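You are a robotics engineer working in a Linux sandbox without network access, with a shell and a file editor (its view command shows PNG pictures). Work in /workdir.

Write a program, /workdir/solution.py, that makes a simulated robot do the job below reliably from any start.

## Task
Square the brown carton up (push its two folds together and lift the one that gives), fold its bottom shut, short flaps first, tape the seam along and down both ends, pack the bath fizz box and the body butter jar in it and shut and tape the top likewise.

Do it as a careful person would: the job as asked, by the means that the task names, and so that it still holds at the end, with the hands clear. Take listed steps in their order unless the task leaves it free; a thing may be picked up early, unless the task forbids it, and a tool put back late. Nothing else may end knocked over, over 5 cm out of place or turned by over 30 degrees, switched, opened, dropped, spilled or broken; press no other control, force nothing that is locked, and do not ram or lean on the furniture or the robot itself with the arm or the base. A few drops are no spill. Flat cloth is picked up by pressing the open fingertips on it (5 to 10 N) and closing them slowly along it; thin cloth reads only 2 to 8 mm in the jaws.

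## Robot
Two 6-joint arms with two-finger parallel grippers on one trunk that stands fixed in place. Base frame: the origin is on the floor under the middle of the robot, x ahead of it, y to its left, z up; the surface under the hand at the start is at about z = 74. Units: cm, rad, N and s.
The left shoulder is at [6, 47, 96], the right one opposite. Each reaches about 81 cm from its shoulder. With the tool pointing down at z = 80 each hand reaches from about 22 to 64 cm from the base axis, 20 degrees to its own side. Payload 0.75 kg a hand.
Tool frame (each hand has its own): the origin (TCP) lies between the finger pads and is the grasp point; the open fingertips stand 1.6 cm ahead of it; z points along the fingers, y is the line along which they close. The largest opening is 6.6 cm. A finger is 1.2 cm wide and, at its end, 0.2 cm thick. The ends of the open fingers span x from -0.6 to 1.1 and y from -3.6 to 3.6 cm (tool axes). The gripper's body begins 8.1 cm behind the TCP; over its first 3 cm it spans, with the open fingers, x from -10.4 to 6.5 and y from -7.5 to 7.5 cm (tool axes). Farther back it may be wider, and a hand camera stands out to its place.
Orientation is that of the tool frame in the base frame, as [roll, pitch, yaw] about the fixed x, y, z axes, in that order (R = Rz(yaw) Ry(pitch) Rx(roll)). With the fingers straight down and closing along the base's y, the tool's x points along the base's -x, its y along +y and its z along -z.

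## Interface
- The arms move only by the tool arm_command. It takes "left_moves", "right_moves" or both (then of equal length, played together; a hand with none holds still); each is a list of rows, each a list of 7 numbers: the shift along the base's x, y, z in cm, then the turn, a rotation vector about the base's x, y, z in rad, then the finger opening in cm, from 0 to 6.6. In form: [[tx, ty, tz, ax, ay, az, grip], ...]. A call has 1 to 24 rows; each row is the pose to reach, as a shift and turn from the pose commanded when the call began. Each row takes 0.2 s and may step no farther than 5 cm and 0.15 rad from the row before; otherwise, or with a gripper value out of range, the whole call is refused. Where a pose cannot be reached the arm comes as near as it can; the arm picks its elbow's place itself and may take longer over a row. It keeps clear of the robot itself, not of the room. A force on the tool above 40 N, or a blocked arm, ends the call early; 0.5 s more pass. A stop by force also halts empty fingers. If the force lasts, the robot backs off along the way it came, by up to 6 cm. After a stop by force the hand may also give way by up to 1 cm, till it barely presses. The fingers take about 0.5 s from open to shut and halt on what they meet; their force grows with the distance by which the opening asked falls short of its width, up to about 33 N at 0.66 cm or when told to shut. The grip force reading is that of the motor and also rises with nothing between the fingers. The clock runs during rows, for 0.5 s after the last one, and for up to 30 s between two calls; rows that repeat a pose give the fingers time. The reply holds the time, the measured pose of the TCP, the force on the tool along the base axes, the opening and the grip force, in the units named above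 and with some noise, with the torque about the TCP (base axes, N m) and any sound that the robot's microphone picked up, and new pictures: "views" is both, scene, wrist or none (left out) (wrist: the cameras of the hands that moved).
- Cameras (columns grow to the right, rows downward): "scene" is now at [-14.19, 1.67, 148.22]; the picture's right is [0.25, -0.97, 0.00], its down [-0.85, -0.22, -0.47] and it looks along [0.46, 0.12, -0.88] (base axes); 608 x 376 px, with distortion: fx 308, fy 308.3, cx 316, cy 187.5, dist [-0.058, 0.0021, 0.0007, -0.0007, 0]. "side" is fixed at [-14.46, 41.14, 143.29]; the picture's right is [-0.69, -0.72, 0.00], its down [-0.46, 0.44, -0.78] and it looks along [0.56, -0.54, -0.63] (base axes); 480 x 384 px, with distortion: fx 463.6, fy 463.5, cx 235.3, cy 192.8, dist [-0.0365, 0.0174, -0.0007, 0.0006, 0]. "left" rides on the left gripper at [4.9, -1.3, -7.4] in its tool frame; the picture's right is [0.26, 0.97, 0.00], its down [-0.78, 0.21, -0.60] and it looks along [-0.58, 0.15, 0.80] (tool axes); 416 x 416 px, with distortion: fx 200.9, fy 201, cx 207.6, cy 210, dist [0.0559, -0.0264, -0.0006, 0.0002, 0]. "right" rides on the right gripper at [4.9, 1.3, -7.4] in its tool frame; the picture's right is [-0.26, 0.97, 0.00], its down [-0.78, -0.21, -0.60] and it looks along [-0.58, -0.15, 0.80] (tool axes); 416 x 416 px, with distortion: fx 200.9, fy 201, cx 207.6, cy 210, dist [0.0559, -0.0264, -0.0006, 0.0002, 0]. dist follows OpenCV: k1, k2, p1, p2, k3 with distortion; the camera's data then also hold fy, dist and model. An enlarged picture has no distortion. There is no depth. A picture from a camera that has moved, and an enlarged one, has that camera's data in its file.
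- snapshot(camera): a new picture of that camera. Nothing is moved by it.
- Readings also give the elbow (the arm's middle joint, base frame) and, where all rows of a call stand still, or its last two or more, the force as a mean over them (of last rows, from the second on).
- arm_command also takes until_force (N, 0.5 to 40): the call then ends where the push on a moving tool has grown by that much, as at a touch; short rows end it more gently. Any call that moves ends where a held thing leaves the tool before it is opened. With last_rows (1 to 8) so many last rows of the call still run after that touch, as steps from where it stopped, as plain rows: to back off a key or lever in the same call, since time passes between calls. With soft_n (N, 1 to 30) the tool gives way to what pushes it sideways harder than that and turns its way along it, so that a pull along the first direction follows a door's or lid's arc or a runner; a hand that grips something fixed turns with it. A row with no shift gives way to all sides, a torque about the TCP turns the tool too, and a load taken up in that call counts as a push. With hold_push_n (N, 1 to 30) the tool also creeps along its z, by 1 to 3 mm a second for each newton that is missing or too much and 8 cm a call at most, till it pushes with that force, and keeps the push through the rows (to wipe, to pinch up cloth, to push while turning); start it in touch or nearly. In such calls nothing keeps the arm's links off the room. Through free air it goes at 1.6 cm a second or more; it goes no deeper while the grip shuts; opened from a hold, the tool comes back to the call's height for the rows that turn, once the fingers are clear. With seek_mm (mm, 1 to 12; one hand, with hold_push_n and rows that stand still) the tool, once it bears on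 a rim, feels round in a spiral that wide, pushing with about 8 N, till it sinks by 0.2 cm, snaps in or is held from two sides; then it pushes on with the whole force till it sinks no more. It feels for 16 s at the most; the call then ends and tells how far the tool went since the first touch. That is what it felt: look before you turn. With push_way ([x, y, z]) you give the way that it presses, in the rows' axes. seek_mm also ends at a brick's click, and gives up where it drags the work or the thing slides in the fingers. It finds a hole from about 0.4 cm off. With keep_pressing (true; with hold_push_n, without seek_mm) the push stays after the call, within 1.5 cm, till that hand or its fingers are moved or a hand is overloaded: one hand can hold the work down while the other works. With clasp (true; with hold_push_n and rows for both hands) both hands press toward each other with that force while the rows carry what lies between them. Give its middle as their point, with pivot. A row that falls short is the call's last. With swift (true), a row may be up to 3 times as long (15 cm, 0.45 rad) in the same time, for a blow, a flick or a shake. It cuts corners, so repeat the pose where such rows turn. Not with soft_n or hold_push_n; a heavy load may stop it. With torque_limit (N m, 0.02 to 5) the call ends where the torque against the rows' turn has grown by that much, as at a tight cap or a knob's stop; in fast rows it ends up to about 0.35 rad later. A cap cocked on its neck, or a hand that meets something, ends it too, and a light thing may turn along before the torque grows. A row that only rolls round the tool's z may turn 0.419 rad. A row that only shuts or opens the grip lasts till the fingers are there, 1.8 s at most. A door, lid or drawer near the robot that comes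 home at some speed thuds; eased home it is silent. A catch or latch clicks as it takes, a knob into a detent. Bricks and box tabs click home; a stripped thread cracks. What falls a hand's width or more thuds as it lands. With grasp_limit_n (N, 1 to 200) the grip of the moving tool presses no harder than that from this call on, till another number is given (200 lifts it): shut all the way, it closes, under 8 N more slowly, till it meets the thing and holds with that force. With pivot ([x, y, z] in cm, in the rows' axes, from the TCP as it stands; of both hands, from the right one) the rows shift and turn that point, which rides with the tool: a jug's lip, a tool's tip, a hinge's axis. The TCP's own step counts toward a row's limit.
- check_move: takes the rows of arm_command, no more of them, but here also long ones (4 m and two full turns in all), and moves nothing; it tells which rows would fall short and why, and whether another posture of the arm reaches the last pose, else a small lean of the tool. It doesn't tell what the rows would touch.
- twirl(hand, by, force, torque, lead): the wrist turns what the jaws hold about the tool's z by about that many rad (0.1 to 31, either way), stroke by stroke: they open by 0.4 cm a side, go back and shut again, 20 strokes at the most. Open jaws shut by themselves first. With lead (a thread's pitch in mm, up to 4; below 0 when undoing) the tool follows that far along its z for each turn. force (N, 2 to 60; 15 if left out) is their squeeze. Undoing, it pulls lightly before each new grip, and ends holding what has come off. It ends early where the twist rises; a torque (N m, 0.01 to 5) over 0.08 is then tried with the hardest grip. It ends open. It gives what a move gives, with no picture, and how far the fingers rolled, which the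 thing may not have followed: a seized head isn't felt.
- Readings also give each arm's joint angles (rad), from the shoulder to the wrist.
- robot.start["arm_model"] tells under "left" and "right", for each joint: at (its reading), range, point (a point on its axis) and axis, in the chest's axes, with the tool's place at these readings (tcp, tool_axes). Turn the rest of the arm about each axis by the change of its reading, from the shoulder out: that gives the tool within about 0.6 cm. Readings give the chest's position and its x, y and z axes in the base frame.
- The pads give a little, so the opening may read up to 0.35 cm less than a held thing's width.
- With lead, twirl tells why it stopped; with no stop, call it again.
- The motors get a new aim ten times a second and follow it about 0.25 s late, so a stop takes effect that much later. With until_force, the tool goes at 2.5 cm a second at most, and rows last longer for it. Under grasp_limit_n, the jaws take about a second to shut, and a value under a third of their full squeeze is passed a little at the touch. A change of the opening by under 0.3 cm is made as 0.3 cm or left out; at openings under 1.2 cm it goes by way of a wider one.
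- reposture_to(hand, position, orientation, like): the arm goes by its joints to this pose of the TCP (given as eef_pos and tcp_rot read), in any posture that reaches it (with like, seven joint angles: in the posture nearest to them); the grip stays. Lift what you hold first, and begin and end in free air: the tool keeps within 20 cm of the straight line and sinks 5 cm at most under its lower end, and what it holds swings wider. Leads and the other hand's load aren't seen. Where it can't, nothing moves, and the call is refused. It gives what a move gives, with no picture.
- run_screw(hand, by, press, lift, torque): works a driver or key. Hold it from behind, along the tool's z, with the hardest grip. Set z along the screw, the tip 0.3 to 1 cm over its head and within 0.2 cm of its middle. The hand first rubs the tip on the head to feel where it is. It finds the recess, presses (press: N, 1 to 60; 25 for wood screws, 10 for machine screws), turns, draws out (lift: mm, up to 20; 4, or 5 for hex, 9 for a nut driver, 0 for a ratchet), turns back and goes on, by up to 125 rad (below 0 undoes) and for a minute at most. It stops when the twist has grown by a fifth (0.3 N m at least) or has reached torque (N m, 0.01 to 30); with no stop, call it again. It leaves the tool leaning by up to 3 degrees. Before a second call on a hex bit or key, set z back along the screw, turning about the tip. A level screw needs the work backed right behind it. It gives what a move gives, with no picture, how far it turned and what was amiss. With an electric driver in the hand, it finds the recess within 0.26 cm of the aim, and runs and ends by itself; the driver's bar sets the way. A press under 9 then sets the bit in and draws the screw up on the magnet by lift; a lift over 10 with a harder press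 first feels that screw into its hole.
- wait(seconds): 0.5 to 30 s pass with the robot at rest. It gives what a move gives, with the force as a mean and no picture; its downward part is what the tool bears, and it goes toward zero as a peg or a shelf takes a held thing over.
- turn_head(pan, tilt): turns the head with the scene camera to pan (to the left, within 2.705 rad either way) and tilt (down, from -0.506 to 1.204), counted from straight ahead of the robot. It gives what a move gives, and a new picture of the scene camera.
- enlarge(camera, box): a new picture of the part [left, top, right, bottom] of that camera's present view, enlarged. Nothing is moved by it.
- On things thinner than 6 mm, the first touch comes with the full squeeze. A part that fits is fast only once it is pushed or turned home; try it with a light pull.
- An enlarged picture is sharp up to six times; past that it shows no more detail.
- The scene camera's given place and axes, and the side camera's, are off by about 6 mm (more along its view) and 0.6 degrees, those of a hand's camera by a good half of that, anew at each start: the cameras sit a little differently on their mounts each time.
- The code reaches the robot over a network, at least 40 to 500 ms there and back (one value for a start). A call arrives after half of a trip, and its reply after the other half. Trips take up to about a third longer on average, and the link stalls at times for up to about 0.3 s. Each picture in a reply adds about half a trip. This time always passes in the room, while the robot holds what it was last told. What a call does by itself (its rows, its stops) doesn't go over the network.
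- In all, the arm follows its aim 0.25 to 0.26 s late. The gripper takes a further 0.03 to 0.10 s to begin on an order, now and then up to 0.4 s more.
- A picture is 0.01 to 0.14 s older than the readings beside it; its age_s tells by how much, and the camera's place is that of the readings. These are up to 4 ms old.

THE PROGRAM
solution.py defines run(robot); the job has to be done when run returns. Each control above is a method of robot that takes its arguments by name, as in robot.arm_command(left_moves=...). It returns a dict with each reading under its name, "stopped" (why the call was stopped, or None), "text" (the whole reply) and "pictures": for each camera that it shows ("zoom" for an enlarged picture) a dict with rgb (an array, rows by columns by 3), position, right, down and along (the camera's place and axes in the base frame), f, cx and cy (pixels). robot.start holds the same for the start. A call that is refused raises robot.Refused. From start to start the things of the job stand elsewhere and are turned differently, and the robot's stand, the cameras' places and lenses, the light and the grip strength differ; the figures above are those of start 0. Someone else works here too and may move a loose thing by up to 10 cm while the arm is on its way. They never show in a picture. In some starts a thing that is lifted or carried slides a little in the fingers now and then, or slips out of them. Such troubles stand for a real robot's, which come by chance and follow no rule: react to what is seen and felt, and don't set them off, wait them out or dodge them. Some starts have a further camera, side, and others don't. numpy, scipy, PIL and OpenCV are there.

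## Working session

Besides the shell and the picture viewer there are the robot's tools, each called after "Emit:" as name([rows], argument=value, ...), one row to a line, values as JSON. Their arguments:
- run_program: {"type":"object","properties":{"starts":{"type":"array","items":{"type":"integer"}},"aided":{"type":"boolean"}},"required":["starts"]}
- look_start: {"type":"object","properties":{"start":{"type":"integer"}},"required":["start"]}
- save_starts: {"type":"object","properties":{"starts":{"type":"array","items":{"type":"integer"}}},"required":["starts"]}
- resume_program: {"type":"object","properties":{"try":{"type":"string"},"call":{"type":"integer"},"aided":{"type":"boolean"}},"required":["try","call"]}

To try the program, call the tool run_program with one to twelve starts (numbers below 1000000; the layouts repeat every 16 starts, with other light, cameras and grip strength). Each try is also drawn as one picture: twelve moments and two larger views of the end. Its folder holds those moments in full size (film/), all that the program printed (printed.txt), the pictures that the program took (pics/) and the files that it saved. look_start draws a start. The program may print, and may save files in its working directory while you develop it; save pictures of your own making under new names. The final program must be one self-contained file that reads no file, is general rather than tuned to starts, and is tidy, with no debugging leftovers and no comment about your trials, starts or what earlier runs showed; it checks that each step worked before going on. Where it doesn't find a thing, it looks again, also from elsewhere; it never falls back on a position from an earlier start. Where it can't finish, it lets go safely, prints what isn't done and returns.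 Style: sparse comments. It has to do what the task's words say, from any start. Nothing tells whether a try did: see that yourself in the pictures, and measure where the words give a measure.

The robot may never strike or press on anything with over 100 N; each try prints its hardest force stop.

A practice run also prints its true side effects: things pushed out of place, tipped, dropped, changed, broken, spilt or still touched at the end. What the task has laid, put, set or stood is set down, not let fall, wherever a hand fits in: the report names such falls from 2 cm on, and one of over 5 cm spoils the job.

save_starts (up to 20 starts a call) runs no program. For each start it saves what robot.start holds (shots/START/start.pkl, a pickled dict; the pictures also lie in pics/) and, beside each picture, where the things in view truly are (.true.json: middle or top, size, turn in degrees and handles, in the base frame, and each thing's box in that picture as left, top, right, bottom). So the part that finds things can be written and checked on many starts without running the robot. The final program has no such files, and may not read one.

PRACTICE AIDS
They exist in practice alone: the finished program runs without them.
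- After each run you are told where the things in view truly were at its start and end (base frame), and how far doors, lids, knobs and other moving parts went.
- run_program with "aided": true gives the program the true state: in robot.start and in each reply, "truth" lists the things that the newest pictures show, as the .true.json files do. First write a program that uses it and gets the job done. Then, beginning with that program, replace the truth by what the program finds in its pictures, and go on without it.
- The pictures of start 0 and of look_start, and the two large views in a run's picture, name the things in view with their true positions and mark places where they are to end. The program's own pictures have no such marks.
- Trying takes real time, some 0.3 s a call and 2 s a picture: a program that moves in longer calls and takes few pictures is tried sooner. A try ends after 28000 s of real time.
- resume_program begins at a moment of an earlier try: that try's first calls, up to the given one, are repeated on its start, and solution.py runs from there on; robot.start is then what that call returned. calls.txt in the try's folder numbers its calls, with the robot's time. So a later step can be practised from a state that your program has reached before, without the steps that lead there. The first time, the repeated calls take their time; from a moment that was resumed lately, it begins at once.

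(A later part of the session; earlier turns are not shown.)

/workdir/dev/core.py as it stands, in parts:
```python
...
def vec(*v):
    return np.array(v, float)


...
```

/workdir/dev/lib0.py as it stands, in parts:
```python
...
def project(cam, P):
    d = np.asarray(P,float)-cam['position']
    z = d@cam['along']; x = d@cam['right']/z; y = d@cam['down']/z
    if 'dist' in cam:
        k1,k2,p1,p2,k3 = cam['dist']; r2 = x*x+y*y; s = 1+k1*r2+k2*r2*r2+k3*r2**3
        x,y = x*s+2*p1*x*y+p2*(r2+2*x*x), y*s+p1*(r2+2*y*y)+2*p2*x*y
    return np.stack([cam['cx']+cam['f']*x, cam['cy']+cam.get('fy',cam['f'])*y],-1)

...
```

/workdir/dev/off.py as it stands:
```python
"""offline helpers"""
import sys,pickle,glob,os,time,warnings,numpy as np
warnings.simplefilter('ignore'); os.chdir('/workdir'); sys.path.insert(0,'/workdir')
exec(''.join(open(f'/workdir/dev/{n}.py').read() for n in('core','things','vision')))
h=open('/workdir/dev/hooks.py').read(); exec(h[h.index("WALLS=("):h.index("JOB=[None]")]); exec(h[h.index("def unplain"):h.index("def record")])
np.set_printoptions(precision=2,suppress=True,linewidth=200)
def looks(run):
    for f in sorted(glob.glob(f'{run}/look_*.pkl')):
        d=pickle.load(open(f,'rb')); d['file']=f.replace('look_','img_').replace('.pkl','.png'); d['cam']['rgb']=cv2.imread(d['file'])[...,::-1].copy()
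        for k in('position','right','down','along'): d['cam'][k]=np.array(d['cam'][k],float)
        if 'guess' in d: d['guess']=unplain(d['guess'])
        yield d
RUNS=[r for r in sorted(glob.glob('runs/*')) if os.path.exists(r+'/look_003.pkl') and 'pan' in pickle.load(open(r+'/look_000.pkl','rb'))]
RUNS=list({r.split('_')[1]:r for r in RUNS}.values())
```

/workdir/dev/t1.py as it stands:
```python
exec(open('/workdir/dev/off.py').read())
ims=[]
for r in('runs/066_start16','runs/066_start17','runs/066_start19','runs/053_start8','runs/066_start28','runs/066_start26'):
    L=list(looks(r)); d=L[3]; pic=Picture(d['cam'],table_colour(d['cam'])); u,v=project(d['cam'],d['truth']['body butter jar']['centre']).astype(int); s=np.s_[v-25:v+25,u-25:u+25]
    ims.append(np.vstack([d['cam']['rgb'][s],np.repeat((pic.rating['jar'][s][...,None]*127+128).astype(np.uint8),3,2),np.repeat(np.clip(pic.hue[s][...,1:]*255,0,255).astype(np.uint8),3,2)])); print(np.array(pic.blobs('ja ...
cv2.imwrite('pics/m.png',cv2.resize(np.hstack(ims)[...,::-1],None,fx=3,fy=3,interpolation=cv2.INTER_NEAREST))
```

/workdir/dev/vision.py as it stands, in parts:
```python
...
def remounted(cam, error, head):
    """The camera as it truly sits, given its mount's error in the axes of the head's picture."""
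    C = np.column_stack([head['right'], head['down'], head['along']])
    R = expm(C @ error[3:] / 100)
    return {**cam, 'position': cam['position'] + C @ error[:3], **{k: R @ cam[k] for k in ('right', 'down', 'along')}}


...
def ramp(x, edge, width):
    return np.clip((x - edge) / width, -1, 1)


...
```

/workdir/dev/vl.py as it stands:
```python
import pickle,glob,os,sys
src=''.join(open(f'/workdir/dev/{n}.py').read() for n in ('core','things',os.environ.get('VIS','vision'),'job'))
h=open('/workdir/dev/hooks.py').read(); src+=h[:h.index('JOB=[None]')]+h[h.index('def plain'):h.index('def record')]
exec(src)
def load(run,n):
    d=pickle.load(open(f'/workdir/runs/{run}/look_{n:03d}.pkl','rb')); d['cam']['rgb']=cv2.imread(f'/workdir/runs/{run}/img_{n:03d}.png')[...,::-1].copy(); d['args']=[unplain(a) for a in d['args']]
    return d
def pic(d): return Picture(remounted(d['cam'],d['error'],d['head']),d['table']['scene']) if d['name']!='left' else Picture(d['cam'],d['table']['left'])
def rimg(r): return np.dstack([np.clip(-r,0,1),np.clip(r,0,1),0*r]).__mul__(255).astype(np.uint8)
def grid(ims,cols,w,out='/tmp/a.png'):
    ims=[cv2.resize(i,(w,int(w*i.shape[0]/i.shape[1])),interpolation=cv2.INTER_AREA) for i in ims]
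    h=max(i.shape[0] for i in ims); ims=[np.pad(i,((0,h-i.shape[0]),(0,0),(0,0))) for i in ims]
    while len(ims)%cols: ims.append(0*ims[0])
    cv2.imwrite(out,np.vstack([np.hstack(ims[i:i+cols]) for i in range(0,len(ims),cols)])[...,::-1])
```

Emit:
run_program(starts=[45,46,36,34,42,43], aided=true)

```text
start 45: the program ran to its end; ended at 75 s after 54 calls; force stops 0; side effects: none; picture: runs/086_start45/film.png
truly, at the start (base frame, cm): brown carton middle [32.7, -9.8, 74.2], turned -60.0 degrees; bath fizz box middle [43.3, 35.2, 77.4], turned -11.0 degrees; brown carton inside top [29.5, -11.7, 81.8], turned -60.0 degrees; body butter jar middle [41.1, 26.4, 77.6], turned -14.0 degrees; brown carton left wall middle [31.1, -7.2, 74.8], turned to 2.0 degrees (shut 90.0, open 0.0); brown carton left bottom flap middle [24.5, -11.1, 74.8], turned to 0.0 degrees (shut 90.0, open 0.0); brown carton front bottom flap middle [25.6, -13.9, 74.2], turned to 0.0 degrees (shut 90.0, open 0.0); brown carton back wall middle [40.2, -22.8, 75.1], turned to 178.0 degrees (shut 90.0, open 0.0); brown carton back bottom flap middle [33.2, -26.9, 75.1], turned to 0.0 degrees (shut 90.0, open 0.0); brown carton left top flap middle [37.8, -3.3, 74.8], turned to 0.0 degrees (shut 90.0, open 0.0); brown carton front top flap middle [39.7, -5.7, 74.2], turned to 0.0 degrees (shut 90.0, open 0.0); brown carton back top flap middle [47.3, -18.7, 75.1], turned to 0.0 degrees (shut 90.0, open 0.0); order board middle [42.1, 30.5, 74.4], turned -14.0 degrees; red tape gun middle [41.3, -44.6, 76.9], turned 10.0 degrees
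truly, at the end (base frame, cm): brown carton middle [32.7, -9.8, 74.2], turned -60.0 degrees; bath fizz box middle [43.3, 35.2, 77.4], turned -11.0 degrees; brown carton inside top [29.5, -11.7, 81.8], turned -60.0 degrees; body butter jar middle [41.1, 26.4, 77.6], turned -14.0 degrees; brown carton left top flap middle [37.8, -3.3, 74.8], turned to 0.0 degrees (shut 90.0, open 0.0); brown carton back wall middle [40.2, -22.8, 75.1], turned to 178.0 degrees (shut 90.0, open 0.0); brown carton left wall middle [31.1, -7.2, 74.8], turned to 2.0 degrees (shut 90.0, open 0.0); brown carton front top flap middle [39.7, -5.7, 74.2], turned to 0.0 degrees (shut 90.0, open 0.0); brown carton back bottom flap middle [33.2, -26.9, 75.1], turned to 0.0 degrees (shut 90.0, open 0.0); brown carton front bottom flap middle [25.6, -13.9, 74.2], turned to 0.0 degrees (shut 90.0, open 0.0); brown carton back top flap middle [47.3, -18.7, 75.1], turned to 0.0 degrees (shut 90.0, open 0.0); brown carton left bottom flap middle [24.5, -11.1, 74.8], turned to 0.0 degrees (shut 90.0, open 0.0); order board middle [42.1, 30.5, 74.4], turned -14.0 degrees; red tape gun middle [41.3, -44.6, 76.9], turned 10.0 degrees; carton leaflet middle [78.7, -2.4, 87.3], turned -75.0 degrees
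truly, parts that move: brown carton left wall turns from 90 (shut) to 0 (open) degrees: 2 at the start, 2 to 2 on the way, 2 at the end; brown carton left bottom flap turns from 90 (shut) to 0 (open) degrees: 0 at the start, 0 to 0 on the way, 0 at the end; brown carton front bottom flap turns from 90 (shut) to 0 (open) degrees: 0 at the start, 0 to 0 on the way, 0 at the end; brown carton back wall turns from 90 (shut) to 0 (open) degrees: 178 at the start, 178 to 178 on the way, 178 at the end; brown carton back bottom flap turns from 90 (shut) to 0 (open) degrees: 0 at the start, 0 to 0 on the way, 0 at the end; brown carton left top flap turns from 90 (shut) to 0 (open) degrees: 0 at the start, 0 to 0 on the way, 0 at the end; brown carton front top flap turns from 90 (shut) to 0 (open) degrees: 0 at the start, 0 to 0 on the way, 0 at the end; brown carton back top flap turns from 90 (shut) to 0 (open) degrees: 0 at the start, 0 to 0 on the way, 0 at the end
done

start 46: the program ran to its end; ended at 69 s after 54 calls; force stops 0; side effects: none; picture: runs/086_start46/film.png
truly, at the start (base frame, cm): brown carton middle [34.1, -15.3, 74.2], turned -90.0 degrees; bath fizz box middle [39.2, 14.0, 77.4], turned 94.0 degrees; brown carton inside top [30.4, -15.3, 81.8], turned -90.0 degrees; body butter jar middle [48.3, 14.2, 77.6], turned 91.0 degrees; brown carton back top flap middle [42.2, -30.3, 75.1], turned to 0.0 degrees (shut 90.0, open 0.0); brown carton back wall middle [34.1, -30.3, 75.1], turned to 178.0 degrees (shut 90.0, open 0.0); brown carton front top flap middle [42.2, -15.3, 74.2], turned to 0.0 degrees (shut 90.0, open 0.0); brown carton left top flap middle [41.8, -12.3, 74.8], turned to 0.0 degrees (shut 90.0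, open 0.0); brown carton left wall middle [34.1, -12.3, 74.8], turned to 2.0 degrees (shut 90.0, open 0.0); brown carton back bottom flap middle [25.9, -30.3, 75.1], turned to 0.0 degrees (shut 90.0, open 0.0); brown carton front bottom flap middle [25.9, -15.3, 74.2], turned to 0.0 degrees (shut 90.0, open 0.0); brown carton left bottom flap middle [26.3, -12.3, 74.8], turned to 0.0 degrees (shut 90.0, open 0.0); order board middle [44.0, 14.1, 74.4], turned 91.0 degrees; red tape gun middle [41.0, -58.0, 76.9], turned 10.0 degrees
truly, at the end (base frame, cm): brown carton middle [34.1, -15.3, 74.2], turned -90.0 degrees; bath fizz box middle [45.8, 14.8, 77.4], turned 86.0 degrees; brown carton inside top [30.4, -15.3, 81.8], turned -90.0 degrees; body butter jar middle [51.5, 14.0, 77.6], turned 93.0 degrees; brown carton left wall middle [34.1, -12.3, 74.8], turned to 2.0 degrees (shut 90.0, open 0.0); brown carton left top flap middle [41.8, -12.3, 74.8], turned to 0.0 degrees (shut 90.0, open 0.0); brown carton front top flap middle [42.2, -15.3, 74.2], turned to 0.0 degrees (shut 90.0, open 0.0); brown carton left bottom flap middle [26.3, -12.3, 74.8], turned to 0.0 degrees (shut 90.0, open 0.0); brown carton front bottom flap middle [25.9, -15.3, 74.2], turned to 0.0 degrees (shut 90.0, open 0.0); order board middle [44.1, 14.1, 74.4], turned 91.0 degrees; brown carton back wall middle [34.1, -30.3, 75.1], turned to 178.0 degrees (shut 90.0, open 0.0); brown carton back top flap middle [42.2, -30.3, 75.1], turned to 0.0 degrees (shut 90.0, open 0.0); brown carton back bottom flap middle [25.9, -30.3, 75.1], turned to 0.0 degrees (shut 90.0, open 0.0); red tape gun middle [41.0, -58.0, 76.9], turned 10.0 degrees; carton leaflet middle [79.5, -19.9, 87.3],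 turned -96.0 degrees
truly, parts that move: brown carton back top flap turns from 90 (shut) to 0 (open) degrees: 0 at the start, 0 to 0 on the way, 0 at the end; brown carton back wall turns from 90 (shut) to 0 (open) degrees: 178 at the start, 178 to 178 on the way, 178 at the end; brown carton front top flap turns from 90 (shut) to 0 (open) degrees: 0 at the start, 0 to 0 on the way, 0 at the end; brown carton left top flap turns from 90 (shut) to 0 (open) degrees: 0 at the start, 0 to 0 on the way, 0 at the end; brown carton left wall turns from 90 (shut) to 0 (open) degrees: 2 at the start, 2 to 2 on the way, 2 at the end; brown carton back bottom flap turns from 90 (shut) to 0 (open) degrees: 0 at the start, 0 to 0 on the way, 0 at the end; brown carton front bottom flap turns from 90 (shut) to 0 (open) degrees: 0 at the start, 0 to 0 on the way, 0 at the end; brown carton left bottom flap turns from 90 (shut) to 0 (open) degrees: 0 at the start, 0 to 0 on the way, 0 at the end
done

start 36: the program ran to its end; ended at 75 s after 54 calls; force stops 0; side effects: none; picture: runs/086_start36/film.png
truly, at the start (base frame, cm): brown carton middle [31.4, -13.0, 74.2], turned -90.0 degrees; bath fizz box middle [39.8, 18.5, 77.4], turned -87.0 degrees; brown carton inside top [27.7, -13.0, 81.8], turned -90.0 degrees; body butter jar middle [30.7, 18.5, 77.6], turned -90.0 degrees; order board middle [35.0, 18.5, 74.4], turned -90.0 degrees; brown carton left wall middle [31.4, -10.0, 74.8], turned to 2.0 degrees (shut 90.0, open 0.0); brown carton back wall middle [31.4, -28.0, 75.1], turned to 178.0 degrees (shut 90.0, open 0.0); brown carton left bottom flap middle [23.7, -10.0, 74.8], turned to 0.0 degrees (shut 90.0, open 0.0); brown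 carton left top flap middle [39.2, -10.0, 74.8], turned to 0.0 degrees (shut 90.0, open 0.0); brown carton front bottom flap middle [23.3, -13.0, 74.2], turned to 0.0 degrees (shut 90.0, open 0.0); brown carton front top flap middle [39.6, -13.0, 74.2], turned to 0.0 degrees (shut 90.0, open 0.0); brown carton back bottom flap middle [23.3, -28.0, 75.1], turned to 0.0 degrees (shut 90.0, open 0.0); brown carton back top flap middle [39.6, -28.0, 75.1], turned to 0.0 degrees (shut 90.0, open 0.0); red tape gun middle [36.0, -48.0, 76.9], turned 10.0 degrees
truly, at the end (base frame, cm): brown carton middle [31.4, -13.0, 74.2], turned -90.0 degrees; bath fizz box middle [42.7, 19.4, 77.4], turned -61.0 degrees; brown carton inside top [27.7, -13.0, 81.8], turned -90.0 degrees; body butter jar middle [30.7, 18.5, 77.6], turned -90.0 degrees; brown carton front top flap middle [39.6, -13.0, 74.2], turned to 0.0 degrees (shut 90.0, open 0.0); brown carton left top flap middle [39.2, -10.0, 74.8], turned to 0.0 degrees (shut 90.0, open 0.0); brown carton left wall middle [31.4, -10.0, 74.8], turned to 2.0 degrees (shut 90.0, open 0.0); brown carton back top flap middle [39.6, -28.0, 75.1], turned to 0.0 degrees (shut 90.0, open 0.0); brown carton back wall middle [31.4, -28.0, 75.1], turned to 178.0 degrees (shut 90.0, open 0.0); order board middle [35.0, 18.5, 74.4], turned -90.0 degrees; brown carton left bottom flap middle [23.7, -10.0, 74.8], turned to 0.0 degrees (shut 90.0, open 0.0); brown carton front bottom flap middle [23.3, -13.0, 74.2], turned to 0.0 degrees (shut 90.0, open 0.0); brown carton back bottom flap middle [23.3, -28.0, 75.1], turned to 0.0 degrees (shut 90.0, open 0.0); red tape gun middle [36.0, -48.0, 76.9], turned 10.0 degrees; carton leaflet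 middle [72.0, -15.0, 87.3], turned -90.0 degrees
truly, parts that move: brown carton left wall turns from 90 (shut) to 0 (open) degrees: 2 at the start, 2 to 2 on the way, 2 at the end; brown carton back wall turns from 90 (shut) to 0 (open) degrees: 178 at the start, 178 to 178 on the way, 178 at the end; brown carton left bottom flap turns from 90 (shut) to 0 (open) degrees: 0 at the start, 0 to 0 on the way, 0 at the end; brown carton left top flap turns from 90 (shut) to 0 (open) degrees: 0 at the start, 0 to 0 on the way, 0 at the end; brown carton front bottom flap turns from 90 (shut) to 0 (open) degrees: 0 at the start, 0 to 0 on the way, 0 at the end; brown carton front top flap turns from 90 (shut) to 0 (open) degrees: 0 at the start, 0 to 0 on the way, 0 at the end; brown carton back bottom flap turns from 90 (shut) to 0 (open) degrees: 0 at the start, 0 to 0 on the way, 0 at the end; brown carton back top flap turns from 90 (shut) to 0 (open) degrees: 0 at the start, 0 to 0 on the way, 0 at the end
done

start 34: the program ran to its end; ended at 75 s after 54 calls; force stops 0; side effects: none; picture: runs/086_start34/film.png
truly, at the start (base frame, cm): brown carton middle [33.7, -7.3, 74.2], turned -97.0 degrees; bath fizz box middle [45.5, 19.2, 77.4], turned -84.0 degrees; brown carton inside top [30.0, -6.8, 81.8], turned -97.0 degrees; body butter jar middle [36.4, 18.8, 77.6], turned -87.0 degrees; order board middle [40.7, 19.0, 74.4], turned -87.0 degrees; brown carton left wall middle [34.1, -4.3, 74.8], turned to 2.0 degrees (shut 90.0, open 0.0); brown carton left top flap middle [41.7, -5.2, 74.8], turned to 0.0 degrees (shut 90.0, open 0.0); brown carton left bottom flap middle [26.4, -3.3, 74.8], turned to 0.0 degrees (shut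 90.0, open 0.0); brown carton front top flap middle [41.8, -8.3, 74.2], turned to 0.0 degrees (shut 90.0, open 0.0); brown carton front bottom flap middle [25.6, -6.3, 74.2], turned to 0.0 degrees (shut 90.0, open 0.0); brown carton back wall middle [31.8, -22.1, 75.1], turned to 178.0 degrees (shut 90.0, open 0.0); brown carton back top flap middle [39.9, -23.2, 75.1], turned to 0.0 degrees (shut 90.0, open 0.0); brown carton back bottom flap middle [23.8, -21.1, 75.1], turned to 0.0 degrees (shut 90.0, open 0.0); carton leaflet middle [72.0, -5.1, 87.3], turned -105.0 degrees
truly, at the end (base frame, cm): brown carton middle [33.7, -7.3, 74.2], turned -97.0 degrees; bath fizz box middle [45.5, 19.2, 77.4], turned -84.0 degrees; brown carton inside top [30.0, -6.8, 81.8], turned -97.0 degrees; body butter jar middle [36.4, 18.8, 77.6], turned -87.0 degrees; brown carton back wall middle [31.8, -22.1, 75.1], turned to 178.0 degrees (shut 90.0, open 0.0); brown carton left wall middle [34.1, -4.3, 74.8], turned to 2.0 degrees (shut 90.0, open 0.0); brown carton back top flap middle [39.9, -23.2, 75.1], turned to 0.0 degrees (shut 90.0, open 0.0); brown carton left top flap middle [41.7, -5.2, 74.8], turned to 0.0 degrees (shut 90.0, open 0.0); brown carton back bottom flap middle [23.8, -21.1, 75.1], turned to 0.0 degrees (shut 90.0, open 0.0); brown carton left bottom flap middle [26.4, -3.3, 74.8], turned to 0.0 degrees (shut 90.0, open 0.0); brown carton front top flap middle [41.8, -8.3, 74.2], turned to 0.0 degrees (shut 90.0, open 0.0); brown carton front bottom flap middle [25.6, -6.3, 74.2], turned to 0.0 degrees (shut 90.0, open 0.0); order board middle [40.7, 19.0, 74.4], turned -87.0 degrees; red tape gun middle [41.0, -48.0, 76.9], turned 10.0 degrees;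 carton leaflet middle [72.0, -5.1, 87.3], turned -105.0 degrees
truly, parts that move: brown carton left wall turns from 90 (shut) to 0 (open) degrees: 2 at the start, 2 to 2 on the way, 2 at the end; brown carton left top flap turns from 90 (shut) to 0 (open) degrees: 0 at the start, 0 to 0 on the way, 0 at the end; brown carton left bottom flap turns from 90 (shut) to 0 (open) degrees: 0 at the start, 0 to 0 on the way, 0 at the end; brown carton front top flap turns from 90 (shut) to 0 (open) degrees: 0 at the start, 0 to 0 on the way, 0 at the end; brown carton front bottom flap turns from 90 (shut) to 0 (open) degrees: 0 at the start, 0 to 0 on the way, 0 at the end; brown carton back wall turns from 90 (shut) to 0 (open) degrees: 178 at the start, 178 to 178 on the way, 178 at the end; brown carton back top flap turns from 90 (shut) to 0 (open) degrees: 0 at the start, 0 to 0 on the way, 0 at the end; brown carton back bottom flap turns from 90 (shut) to 0 (open) degrees: 0 at the start, 0 to 0 on the way, 0 at the end
done

start 42: the program ran to its end; ended at 69 s after 54 calls; force stops 0; side effects: none; picture: runs/086_start42/film.png
truly, at the start (base frame, cm): brown carton middle [39.7, -0.7, 74.2], turned -105.0 degrees; bath fizz box middle [43.1, 32.3, 77.4], turned 78.0 degrees; brown carton inside top [36.1, 0.2, 81.8], turned -105.0 degrees; body butter jar middle [51.8, 29.9, 77.6], turned 75.0 degrees; brown carton front bottom flap middle [31.8, 1.4, 74.2], turned to 0.0 degrees (shut 90.0, open 0.0); brown carton left bottom flap middle [33.0, 4.2, 74.8], turned to 0.0 degrees (shut 90.0, open 0.0); brown carton back bottom flap middle [28.0, -13.1, 75.1], turned to 0.0 degrees (shut 90.0, open 0.0); brown carton left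 wall middle [40.4, 2.2, 74.8], turned to 2.0 degrees (shut 90.0, open 0.0); brown carton back wall middle [35.9, -15.2, 75.1], turned to 178.0 degrees (shut 90.0, open 0.0); brown carton right bottom flap middle [27.6, -16.1, 74.4], turned to -0.0 degrees (shut 90.0, open 0.0); brown carton right wall middle [35.1, -18.1, 74.4], turned to 2.0 degrees (shut 90.0, open 0.0); brown carton left top flap middle [47.9, 0.3, 74.8], turned to 0.0 degrees (shut 90.0, open 0.0); brown carton front top flap middle [47.6, -2.8, 74.2], turned to 0.0 degrees (shut 90.0, open 0.0); brown carton back top flap middle [43.8, -17.3, 75.1], turned to 0.0 degrees (shut 90.0, open 0.0); brown carton right top flap middle [42.6, -20.1, 74.4], turned to -0.0 degrees (shut 90.0, open 0.0); order board middle [47.7, 31.0, 74.4], turned 75.0 degrees
truly, at the end (base frame, cm): brown carton middle [39.7, -0.7, 74.2], turned -105.0 degrees; bath fizz box middle [43.1, 32.3, 77.4], turned 78.0 degrees; brown carton inside top [36.1, 0.2, 81.8], turned -105.0 degrees; body butter jar middle [51.8, 29.9, 77.6], turned 75.0 degrees; brown carton back wall middle [35.9, -15.2, 75.1], turned to 178.0 degrees (shut 90.0, open 0.0); brown carton left wall middle [40.4, 2.2, 74.8], turned to 2.0 degrees (shut 90.0, open 0.0); brown carton right wall middle [35.1, -18.1, 74.4], turned to 2.0 degrees (shut 90.0, open 0.0); brown carton left bottom flap middle [33.0, 4.2, 74.8], turned to 0.0 degrees (shut 90.0, open 0.0); brown carton front bottom flap middle [31.8, 1.4, 74.2], turned to 0.0 degrees (shut 90.0, open 0.0); brown carton back bottom flap middle [28.0, -13.1, 75.1], turned to 0.0 degrees (shut 90.0, open 0.0); brown carton back top flap middle [43.8, -17.3, 75.1], turned to 0.0 degrees (shut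 90.0, open 0.0); brown carton right bottom flap middle [27.6, -16.1, 74.4], turned to -0.0 degrees (shut 90.0, open 0.0); brown carton right top flap middle [42.6, -20.1, 74.4], turned to -0.0 degrees (shut 90.0, open 0.0); brown carton left top flap middle [47.9, 0.3, 74.8], turned to 0.0 degrees (shut 90.0, open 0.0); brown carton front top flap middle [47.6, -2.8, 74.2], turned to 0.0 degrees (shut 90.0, open 0.0); red tape gun middle [46.0, -43.0, 76.9], turned 10.0 degrees
truly, parts that move: brown carton front bottom flap turns from 90 (shut) to 0 (open) degrees: 0 at the start, 0 to 0 on the way, 0 at the end; brown carton left bottom flap turns from 90 (shut) to 0 (open) degrees: 0 at the start, 0 to 0 on the way, 0 at the end; brown carton back bottom flap turns from 90 (shut) to 0 (open) degrees: 0 at the start, 0 to 0 on the way, 0 at the end; brown carton left wall turns from 90 (shut) to 0 (open) degrees: 2 at the start, 2 to 2 on the way, 2 at the end; brown carton back wall turns from 90 (shut) to 0 (open) degrees: 178 at the start, 178 to 178 on the way, 178 at the end; brown carton right bottom flap turns from 90 (shut) to 0 (open) degrees: -0 at the start, -0 to -0 on the way, -0 at the end; brown carton right wall turns from 90 (shut) to 0 (open) degrees: 2 at the start, 2 to 2 on the way, 2 at the end; brown carton left top flap turns from 90 (shut) to 0 (open) degrees: 0 at the start, 0 to 0 on the way, 0 at the end
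done

start 43: the program ran to its end; ended at 77 s after 54 calls; force stops 0; side effects: none; picture: runs/086_start43/film.png
truly, at the start (base frame, cm): brown carton middle [40.9, -8.8, 74.2], turned -82.0 degrees; bath fizz box middle [44.4, 21.3, 77.4], turned -87.0 degrees; brown carton inside top [37.2, -9.3, 81.8], turned -82.0 degrees; body butter jar middle [35.3, 21.3, 77.6], turned -90.0 degrees; order board middle [39.6, 21.3, 74.4], turned -90.0 degrees; brown carton left bottom flap middle [32.8, -6.8, 74.8], turned to 0.0 degrees (shut 90.0, open 0.0); brown carton front bottom flap middle [32.8, -9.9, 74.2], turned to 0.0 degrees (shut 90.0, open 0.0); brown carton left wall middle [40.5, -5.8, 74.8], turned to 2.0 degrees (shut 90.0, open 0.0); brown carton back bottom flap middle [34.8, -24.7, 75.1], turned to 0.0 degrees (shut 90.0, open 0.0); brown carton back wall middle [42.9, -23.6, 75.1], turned to 178.0 degrees (shut 90.0, open 0.0); brown carton left top flap middle [48.1, -4.7, 74.8], turned to 0.0 degrees (shut 90.0, open 0.0); brown carton front top flap middle [48.9, -7.7, 74.2], turned to 0.0 degrees (shut 90.0, open 0.0); brown carton right bottom flap middle [35.6, -27.7, 74.4], turned to -0.0 degrees (shut 90.0, open 0.0); brown carton right wall middle [43.3, -26.6, 74.4], turned to 2.0 degrees (shut 90.0, open 0.0); brown carton back top flap middle [51.0, -22.5, 75.1], turned to 0.0 degrees (shut 90.0, open 0.0); brown carton right top flap middle [51.0, -25.6, 74.4], turned to -0.0 degrees (shut 90.0, open 0.0)
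truly, at the end (base frame, cm): brown carton middle [40.9, -8.8, 74.2], turned -82.0 degrees; bath fizz box middle [44.4, 21.3, 77.4], turned -87.0 degrees; brown carton inside top [37.2, -9.3, 81.8], turned -82.0 degrees; body butter jar middle [35.3, 21.3, 77.6], turned -90.0 degrees; brown carton front bottom flap middle [32.8, -9.9, 74.2], turned to 0.0 degrees (shut 90.0, open 0.0); brown carton back bottom flap middle [34.8, -24.7, 75.1], turned to 0.0 degrees (shut 90.0, open 0.0); brown carton left bottom flap middle [32.8, -6.8, 74.8], turned to 0.0 degrees (shut 90.0, open 0.0); brown carton back wall middle [42.9, -23.6, 75.1], turned to 178.0 degrees (shut 90.0, open 0.0); brown carton left wall middle [40.5, -5.8, 74.8], turned to 2.0 degrees (shut 90.0, open 0.0); brown carton right bottom flap middle [35.6, -27.7, 74.4], turned to -0.0 degrees (shut 90.0, open 0.0); brown carton right wall middle [43.3, -26.6, 74.4], turned to 2.0 degrees (shut 90.0, open 0.0); brown carton left top flap middle [48.1, -4.7, 74.8], turned to 0.0 degrees (shut 90.0, open 0.0); brown carton front top flap middle [48.9, -7.7, 74.2], turned to 0.0 degrees (shut 90.0, open 0.0); brown carton back top flap middle [51.0, -22.5, 75.1], turned to 0.0 degrees (shut 90.0, open 0.0); order board middle [39.6, 21.3, 74.4], turned -90.0 degrees; brown carton right top flap middle [51.0, -25.6, 74.4], turned to -0.0 degrees (shut 90.0, open 0.0)
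truly, parts that move: brown carton left bottom flap turns from 90 (shut) to 0 (open) degrees: 0 at the start, 0 to 0 on the way, 0 at the end; brown carton front bottom flap turns from 90 (shut) to 0 (open) degrees: 0 at the start, 0 to 0 on the way, 0 at the end; brown carton left wall turns from 90 (shut) to 0 (open) degrees: 2 at the start, 2 to 2 on the way, 2 at the end; brown carton back bottom flap turns from 90 (shut) to 0 (open) degrees: 0 at the start, 0 to 0 on the way, 0 at the end; brown carton back wall turns from 90 (shut) to 0 (open) degrees: 178 at the start, 178 to 178 on the way, 178 at the end; brown carton left top flap turns from 90 (shut) to 0 (open) degrees: 0 at the start, 0 to 0 on the way, 0 at the end; brown carton front top flap turns from 90 (shut) to 0 (open) degrees: 0 at the start, 0 to 0 on the way, 0 at the end; brown carton right bottom flap turns from 90 (shut) to 0 (open) degrees: -0 at the start, -0 to -0 on the way, -0 at the end
done
```

```bash
cd /workdir/dev && cat > /tmp/a.py <<'E'
from vl import *
for run in('086_start46','086_start36'):
    print(run)
    for n in range(5,25,2):
        d=load(run,n); T=d['truth']; print(n,d['read']['clock'],[T[k]['centre'] for k in('bath fizz box','body butter jar') if k in T],d['read']['left_eef_pos'])
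ims=[]
for n in range(5,25):
    d=load('086_start45',n); im=d['cam']['rgb'].copy(); cam=remounted(d['cam'],d['error'],d['head']); r=d['read']; h=d['args'][0]
    p=vec(*r[h+'_eef_pos']); R=Rot.from_euler('xyz',r[h+'_tcp_rot']).as_matrix()
    for s in(-1,1):
        pts=project(cam,[p+R@vec(x,s*3.4,1.6) for x in(-.6,.6)]).astype(int); cv2.line(im,tuple(pts[0].tolist()),tuple(pts[1].tolist()),(255,0,255),3)
    ims.append(im)
print(im.shape)
grid(ims[0::2]+ims[1::2],5,330)
E
PYTHONPATH=. python3 /tmp/a.py; cat ../runs/086_start46/calls.txt | cut -c1-100 | tail -42 | grep -v enlarge
```

```text
13 15.6 s arm_command
14 16.6 s wait
17 18.8 s arm_command
18 19.9 s wait
21 23.8 s arm_command
22 24.8 s wait
25 27.4 s arm_command
26 28.4 s wait
29 31.3 s arm_command
30 32.3 s wait
33 35.0 s arm_command
34 36.1 s wait
37 39.5 s arm_command
38 41.3 s reposture_to
39 43.0 s reposture_to
40 47.0 s arm_command
41 48.0 s wait
44 53.6 s arm_command
45 59.0 s arm_command
46 62.8 s arm_command
47 63.8 s wait
50 66.3 s arm_command
51 67.3 s wait
54 68.6 s waitTraceback (most recent call last):
  File "/tmp/a.py", line 1, in <module>
    from vl import *
  File "/workdir/dev/vl.py", line 4, in <module>
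    exec(src)
    ~~~~^^^^^
  File "<string>", line 4, in <module>
ModuleNotFoundError: No module named 'cv2'
```

View /tmp/a.png

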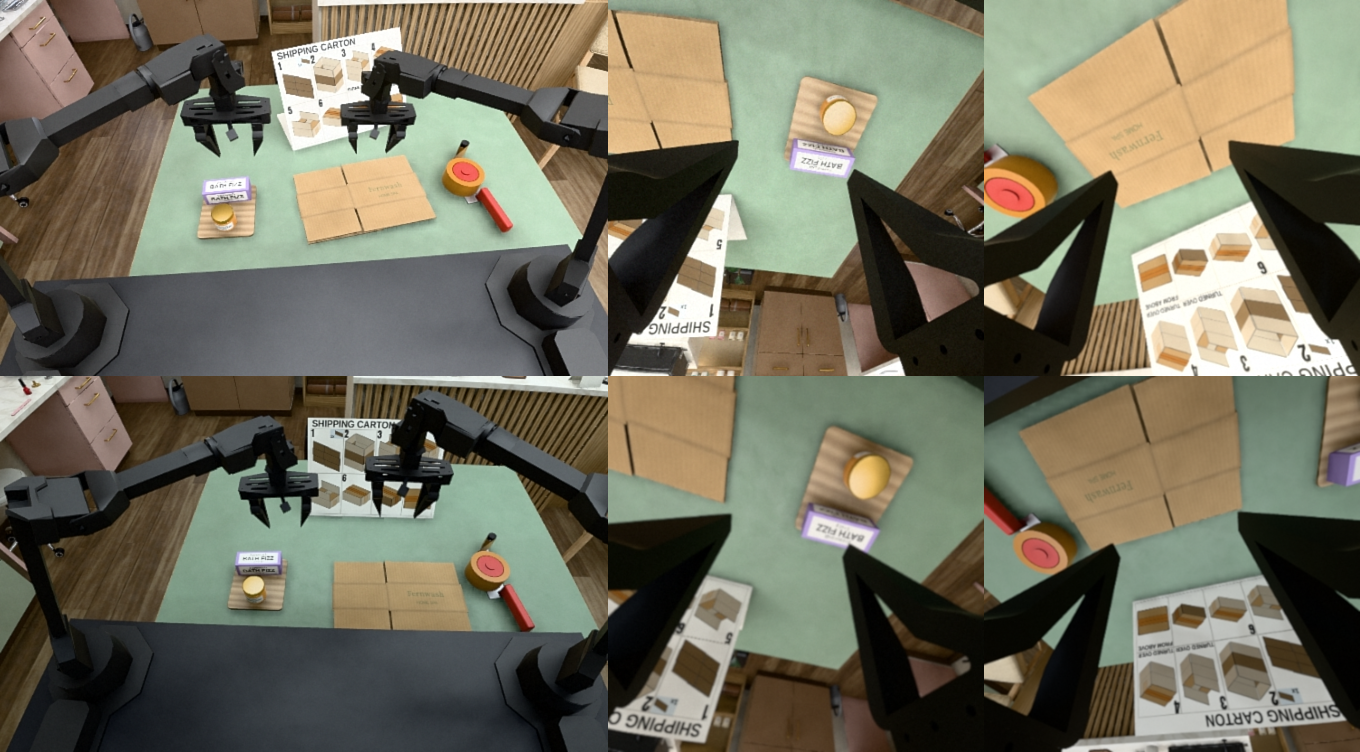

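```bash
cd /workdir/dev && cp /tmp/a.py t1.py && python3 t1.py
```

```text
086_start46
5 13.0 [[39.2, 14.0, 77.4], [48.3, 14.2, 77.6]] [36.42, 3.91, 87.0]
7 16.6 [[39.2, 14.0, 77.4], [48.3, 14.2, 77.6]] [36.49, 3.76, 86.95]
9 19.9 [[39.2, 14.0, 77.4], [48.3, 14.2, 77.6]] [23.84, 18.13, 102.2]
11 24.8 [[39.2, 14.0, 77.4], [48.3, 14.2, 77.6]] [36.06, 18.08, 94.6]
13 28.4 [[39.2, 14.0, 77.4], [48.3, 14.2, 77.6]] [24.08, 18.05, 102.14]
15 32.3 [[39.2, 14.0, 77.4], [48.3, 14.2, 77.6]] [26.08, 2.08, 97.73]
17 36.1 [[39.2, 14.0, 77.4], [48.3, 14.2, 77.6]] [34.32, 2.03, 95.98]
19 48.0 [[45.8, 14.8, 77.4], [51.5, 14.0, 77.6]] [34.22, 2.91, 96.11]
21 63.8 [[45.8, 14.8, 77.4], [51.5, 14.0, 77.6]] [36.0, 18.11, 94.02]
23 67.3 [[45.8, 14.8, 77.4], [51.5, 14.0, 77.6]] [36.13, 4.19, 86.88]
086_start36
5 14.2 [[39.8, 18.5, 77.4], [30.7, 18.5, 77.6]] [35.99, 3.87, 86.74]
7 18.3 [[39.8, 18.5, 77.4], [30.7, 18.5, 77.6]] [36.18, 3.78, 86.79]
9 22.1 [[39.8, 18.5, 77.4], [30.7, 18.5, 77.6]] [23.99, 17.99, 102.3]
11 27.4 [[39.8, 18.5, 77.4], [30.7, 18.5, 77.6]] [36.08, 17.94, 94.74]
13 31.6 [[39.8, 18.5, 77.4], [30.7, 18.5, 77.6]] [24.11, 17.94, 102.0]
15 36.1 [[39.8, 18.5, 77.4], [30.7, 18.5, 77.6]] [26.12, 2.04, 97.91]
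17 40.3 [[39.8, 18.5, 77.4], [30.7, 18.5, 77.6]] [33.9, 1.86, 95.95]
19 52.7 [[42.7, 19.4, 77.4], [30.7, 18.5, 77.6]] [33.8, 2.86, 95.9]
21 69.2 [[42.7, 19.4, 77.4], [30.7, 18.5, 77.6]] [36.01, 18.13, 94.15]
23 73.2 [[42.7, 19.4, 77.4], [30.7, 18.5, 77.6]] [36.1, 4.28, 86.98]
(378, 608, 3)
```

View /tmp/a.png

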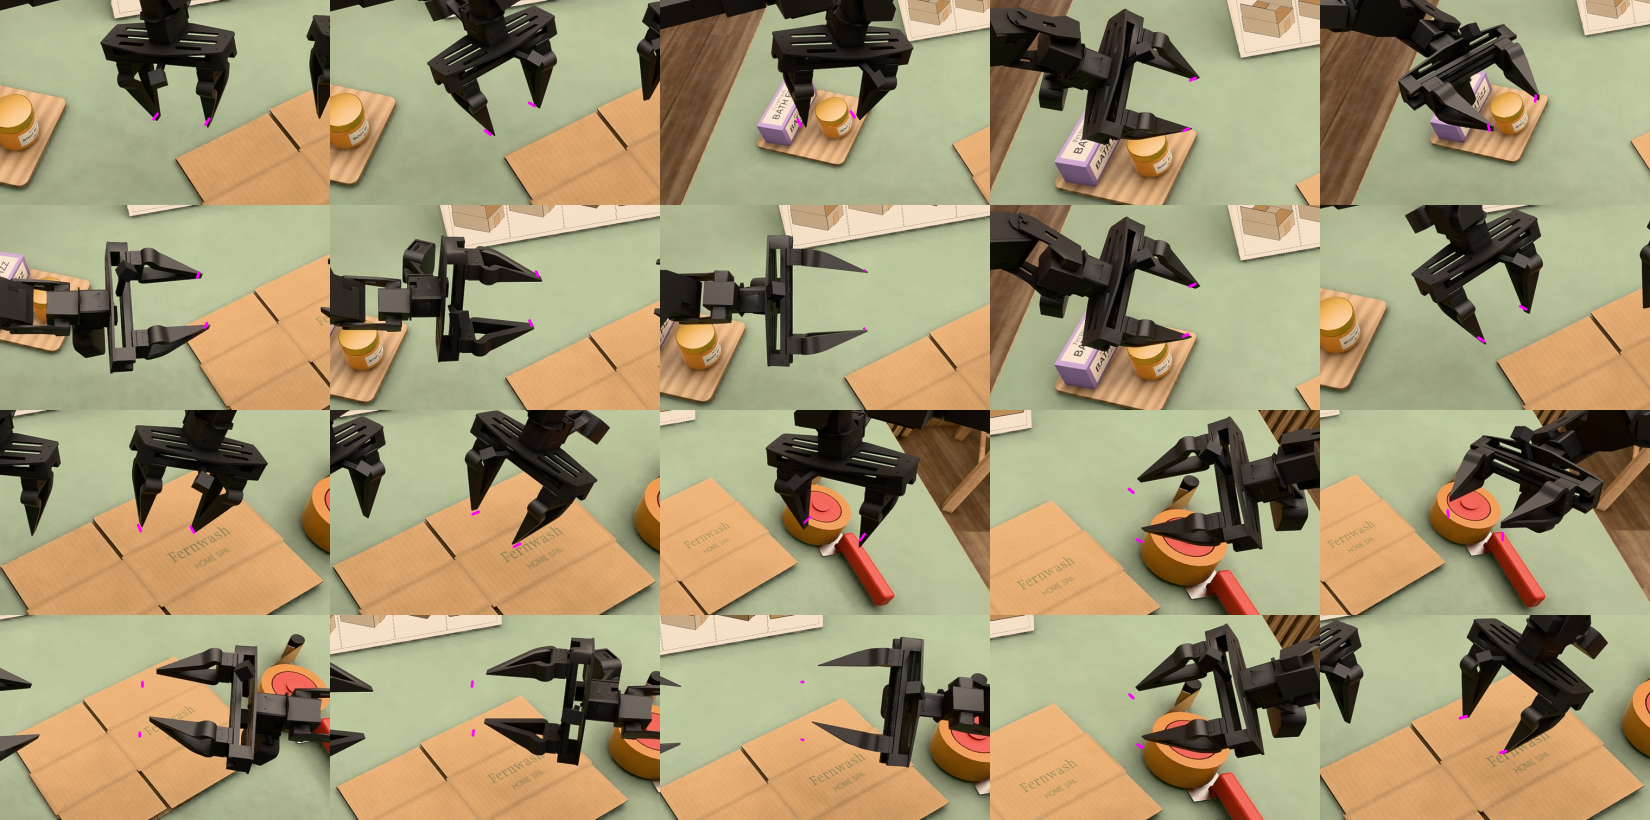

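```bash
cd /workdir/dev && cat > t1.py <<'E'
from vl import *
ims=[]
for run in (45,46,36,34,42,43):
  for n in (5,12,16,19,20):
    d=load(f'086_start{run}',n); P=pic(d); red,yellow=np.moveaxis(P.hue,2,0); light=P.light
    scarlet = np.minimum(ramp(red - 0.6 * np.maximum(yellow, 0), 0.5, 0.1), ramp(yellow, -0.27, 0.05))
    pale = np.minimum(np.minimum(ramp(red - yellow, 0.13, 0.05), -ramp(yellow, 0.01, 0.04)), -scarlet)
    robot = (light < -0.4) & (pale > -0.5) & (red < 0.3) | (light < -1.7)
    im=d['cam']['rgb'].copy()
    for m,c in((robot,(255,0,0)),(light<-0.45,(0,0,255))):
        cs,_=cv2.findContours(m.astype(np.uint8),cv2.RETR_LIST,cv2.CHAIN_APPROX_NONE); cv2.drawContours(im,cs,-1,c,1)
    ims.append(im[40:340,150:450])
grid(ims,6,270)
E
python3 t1.py
```

```text
(no output)
```

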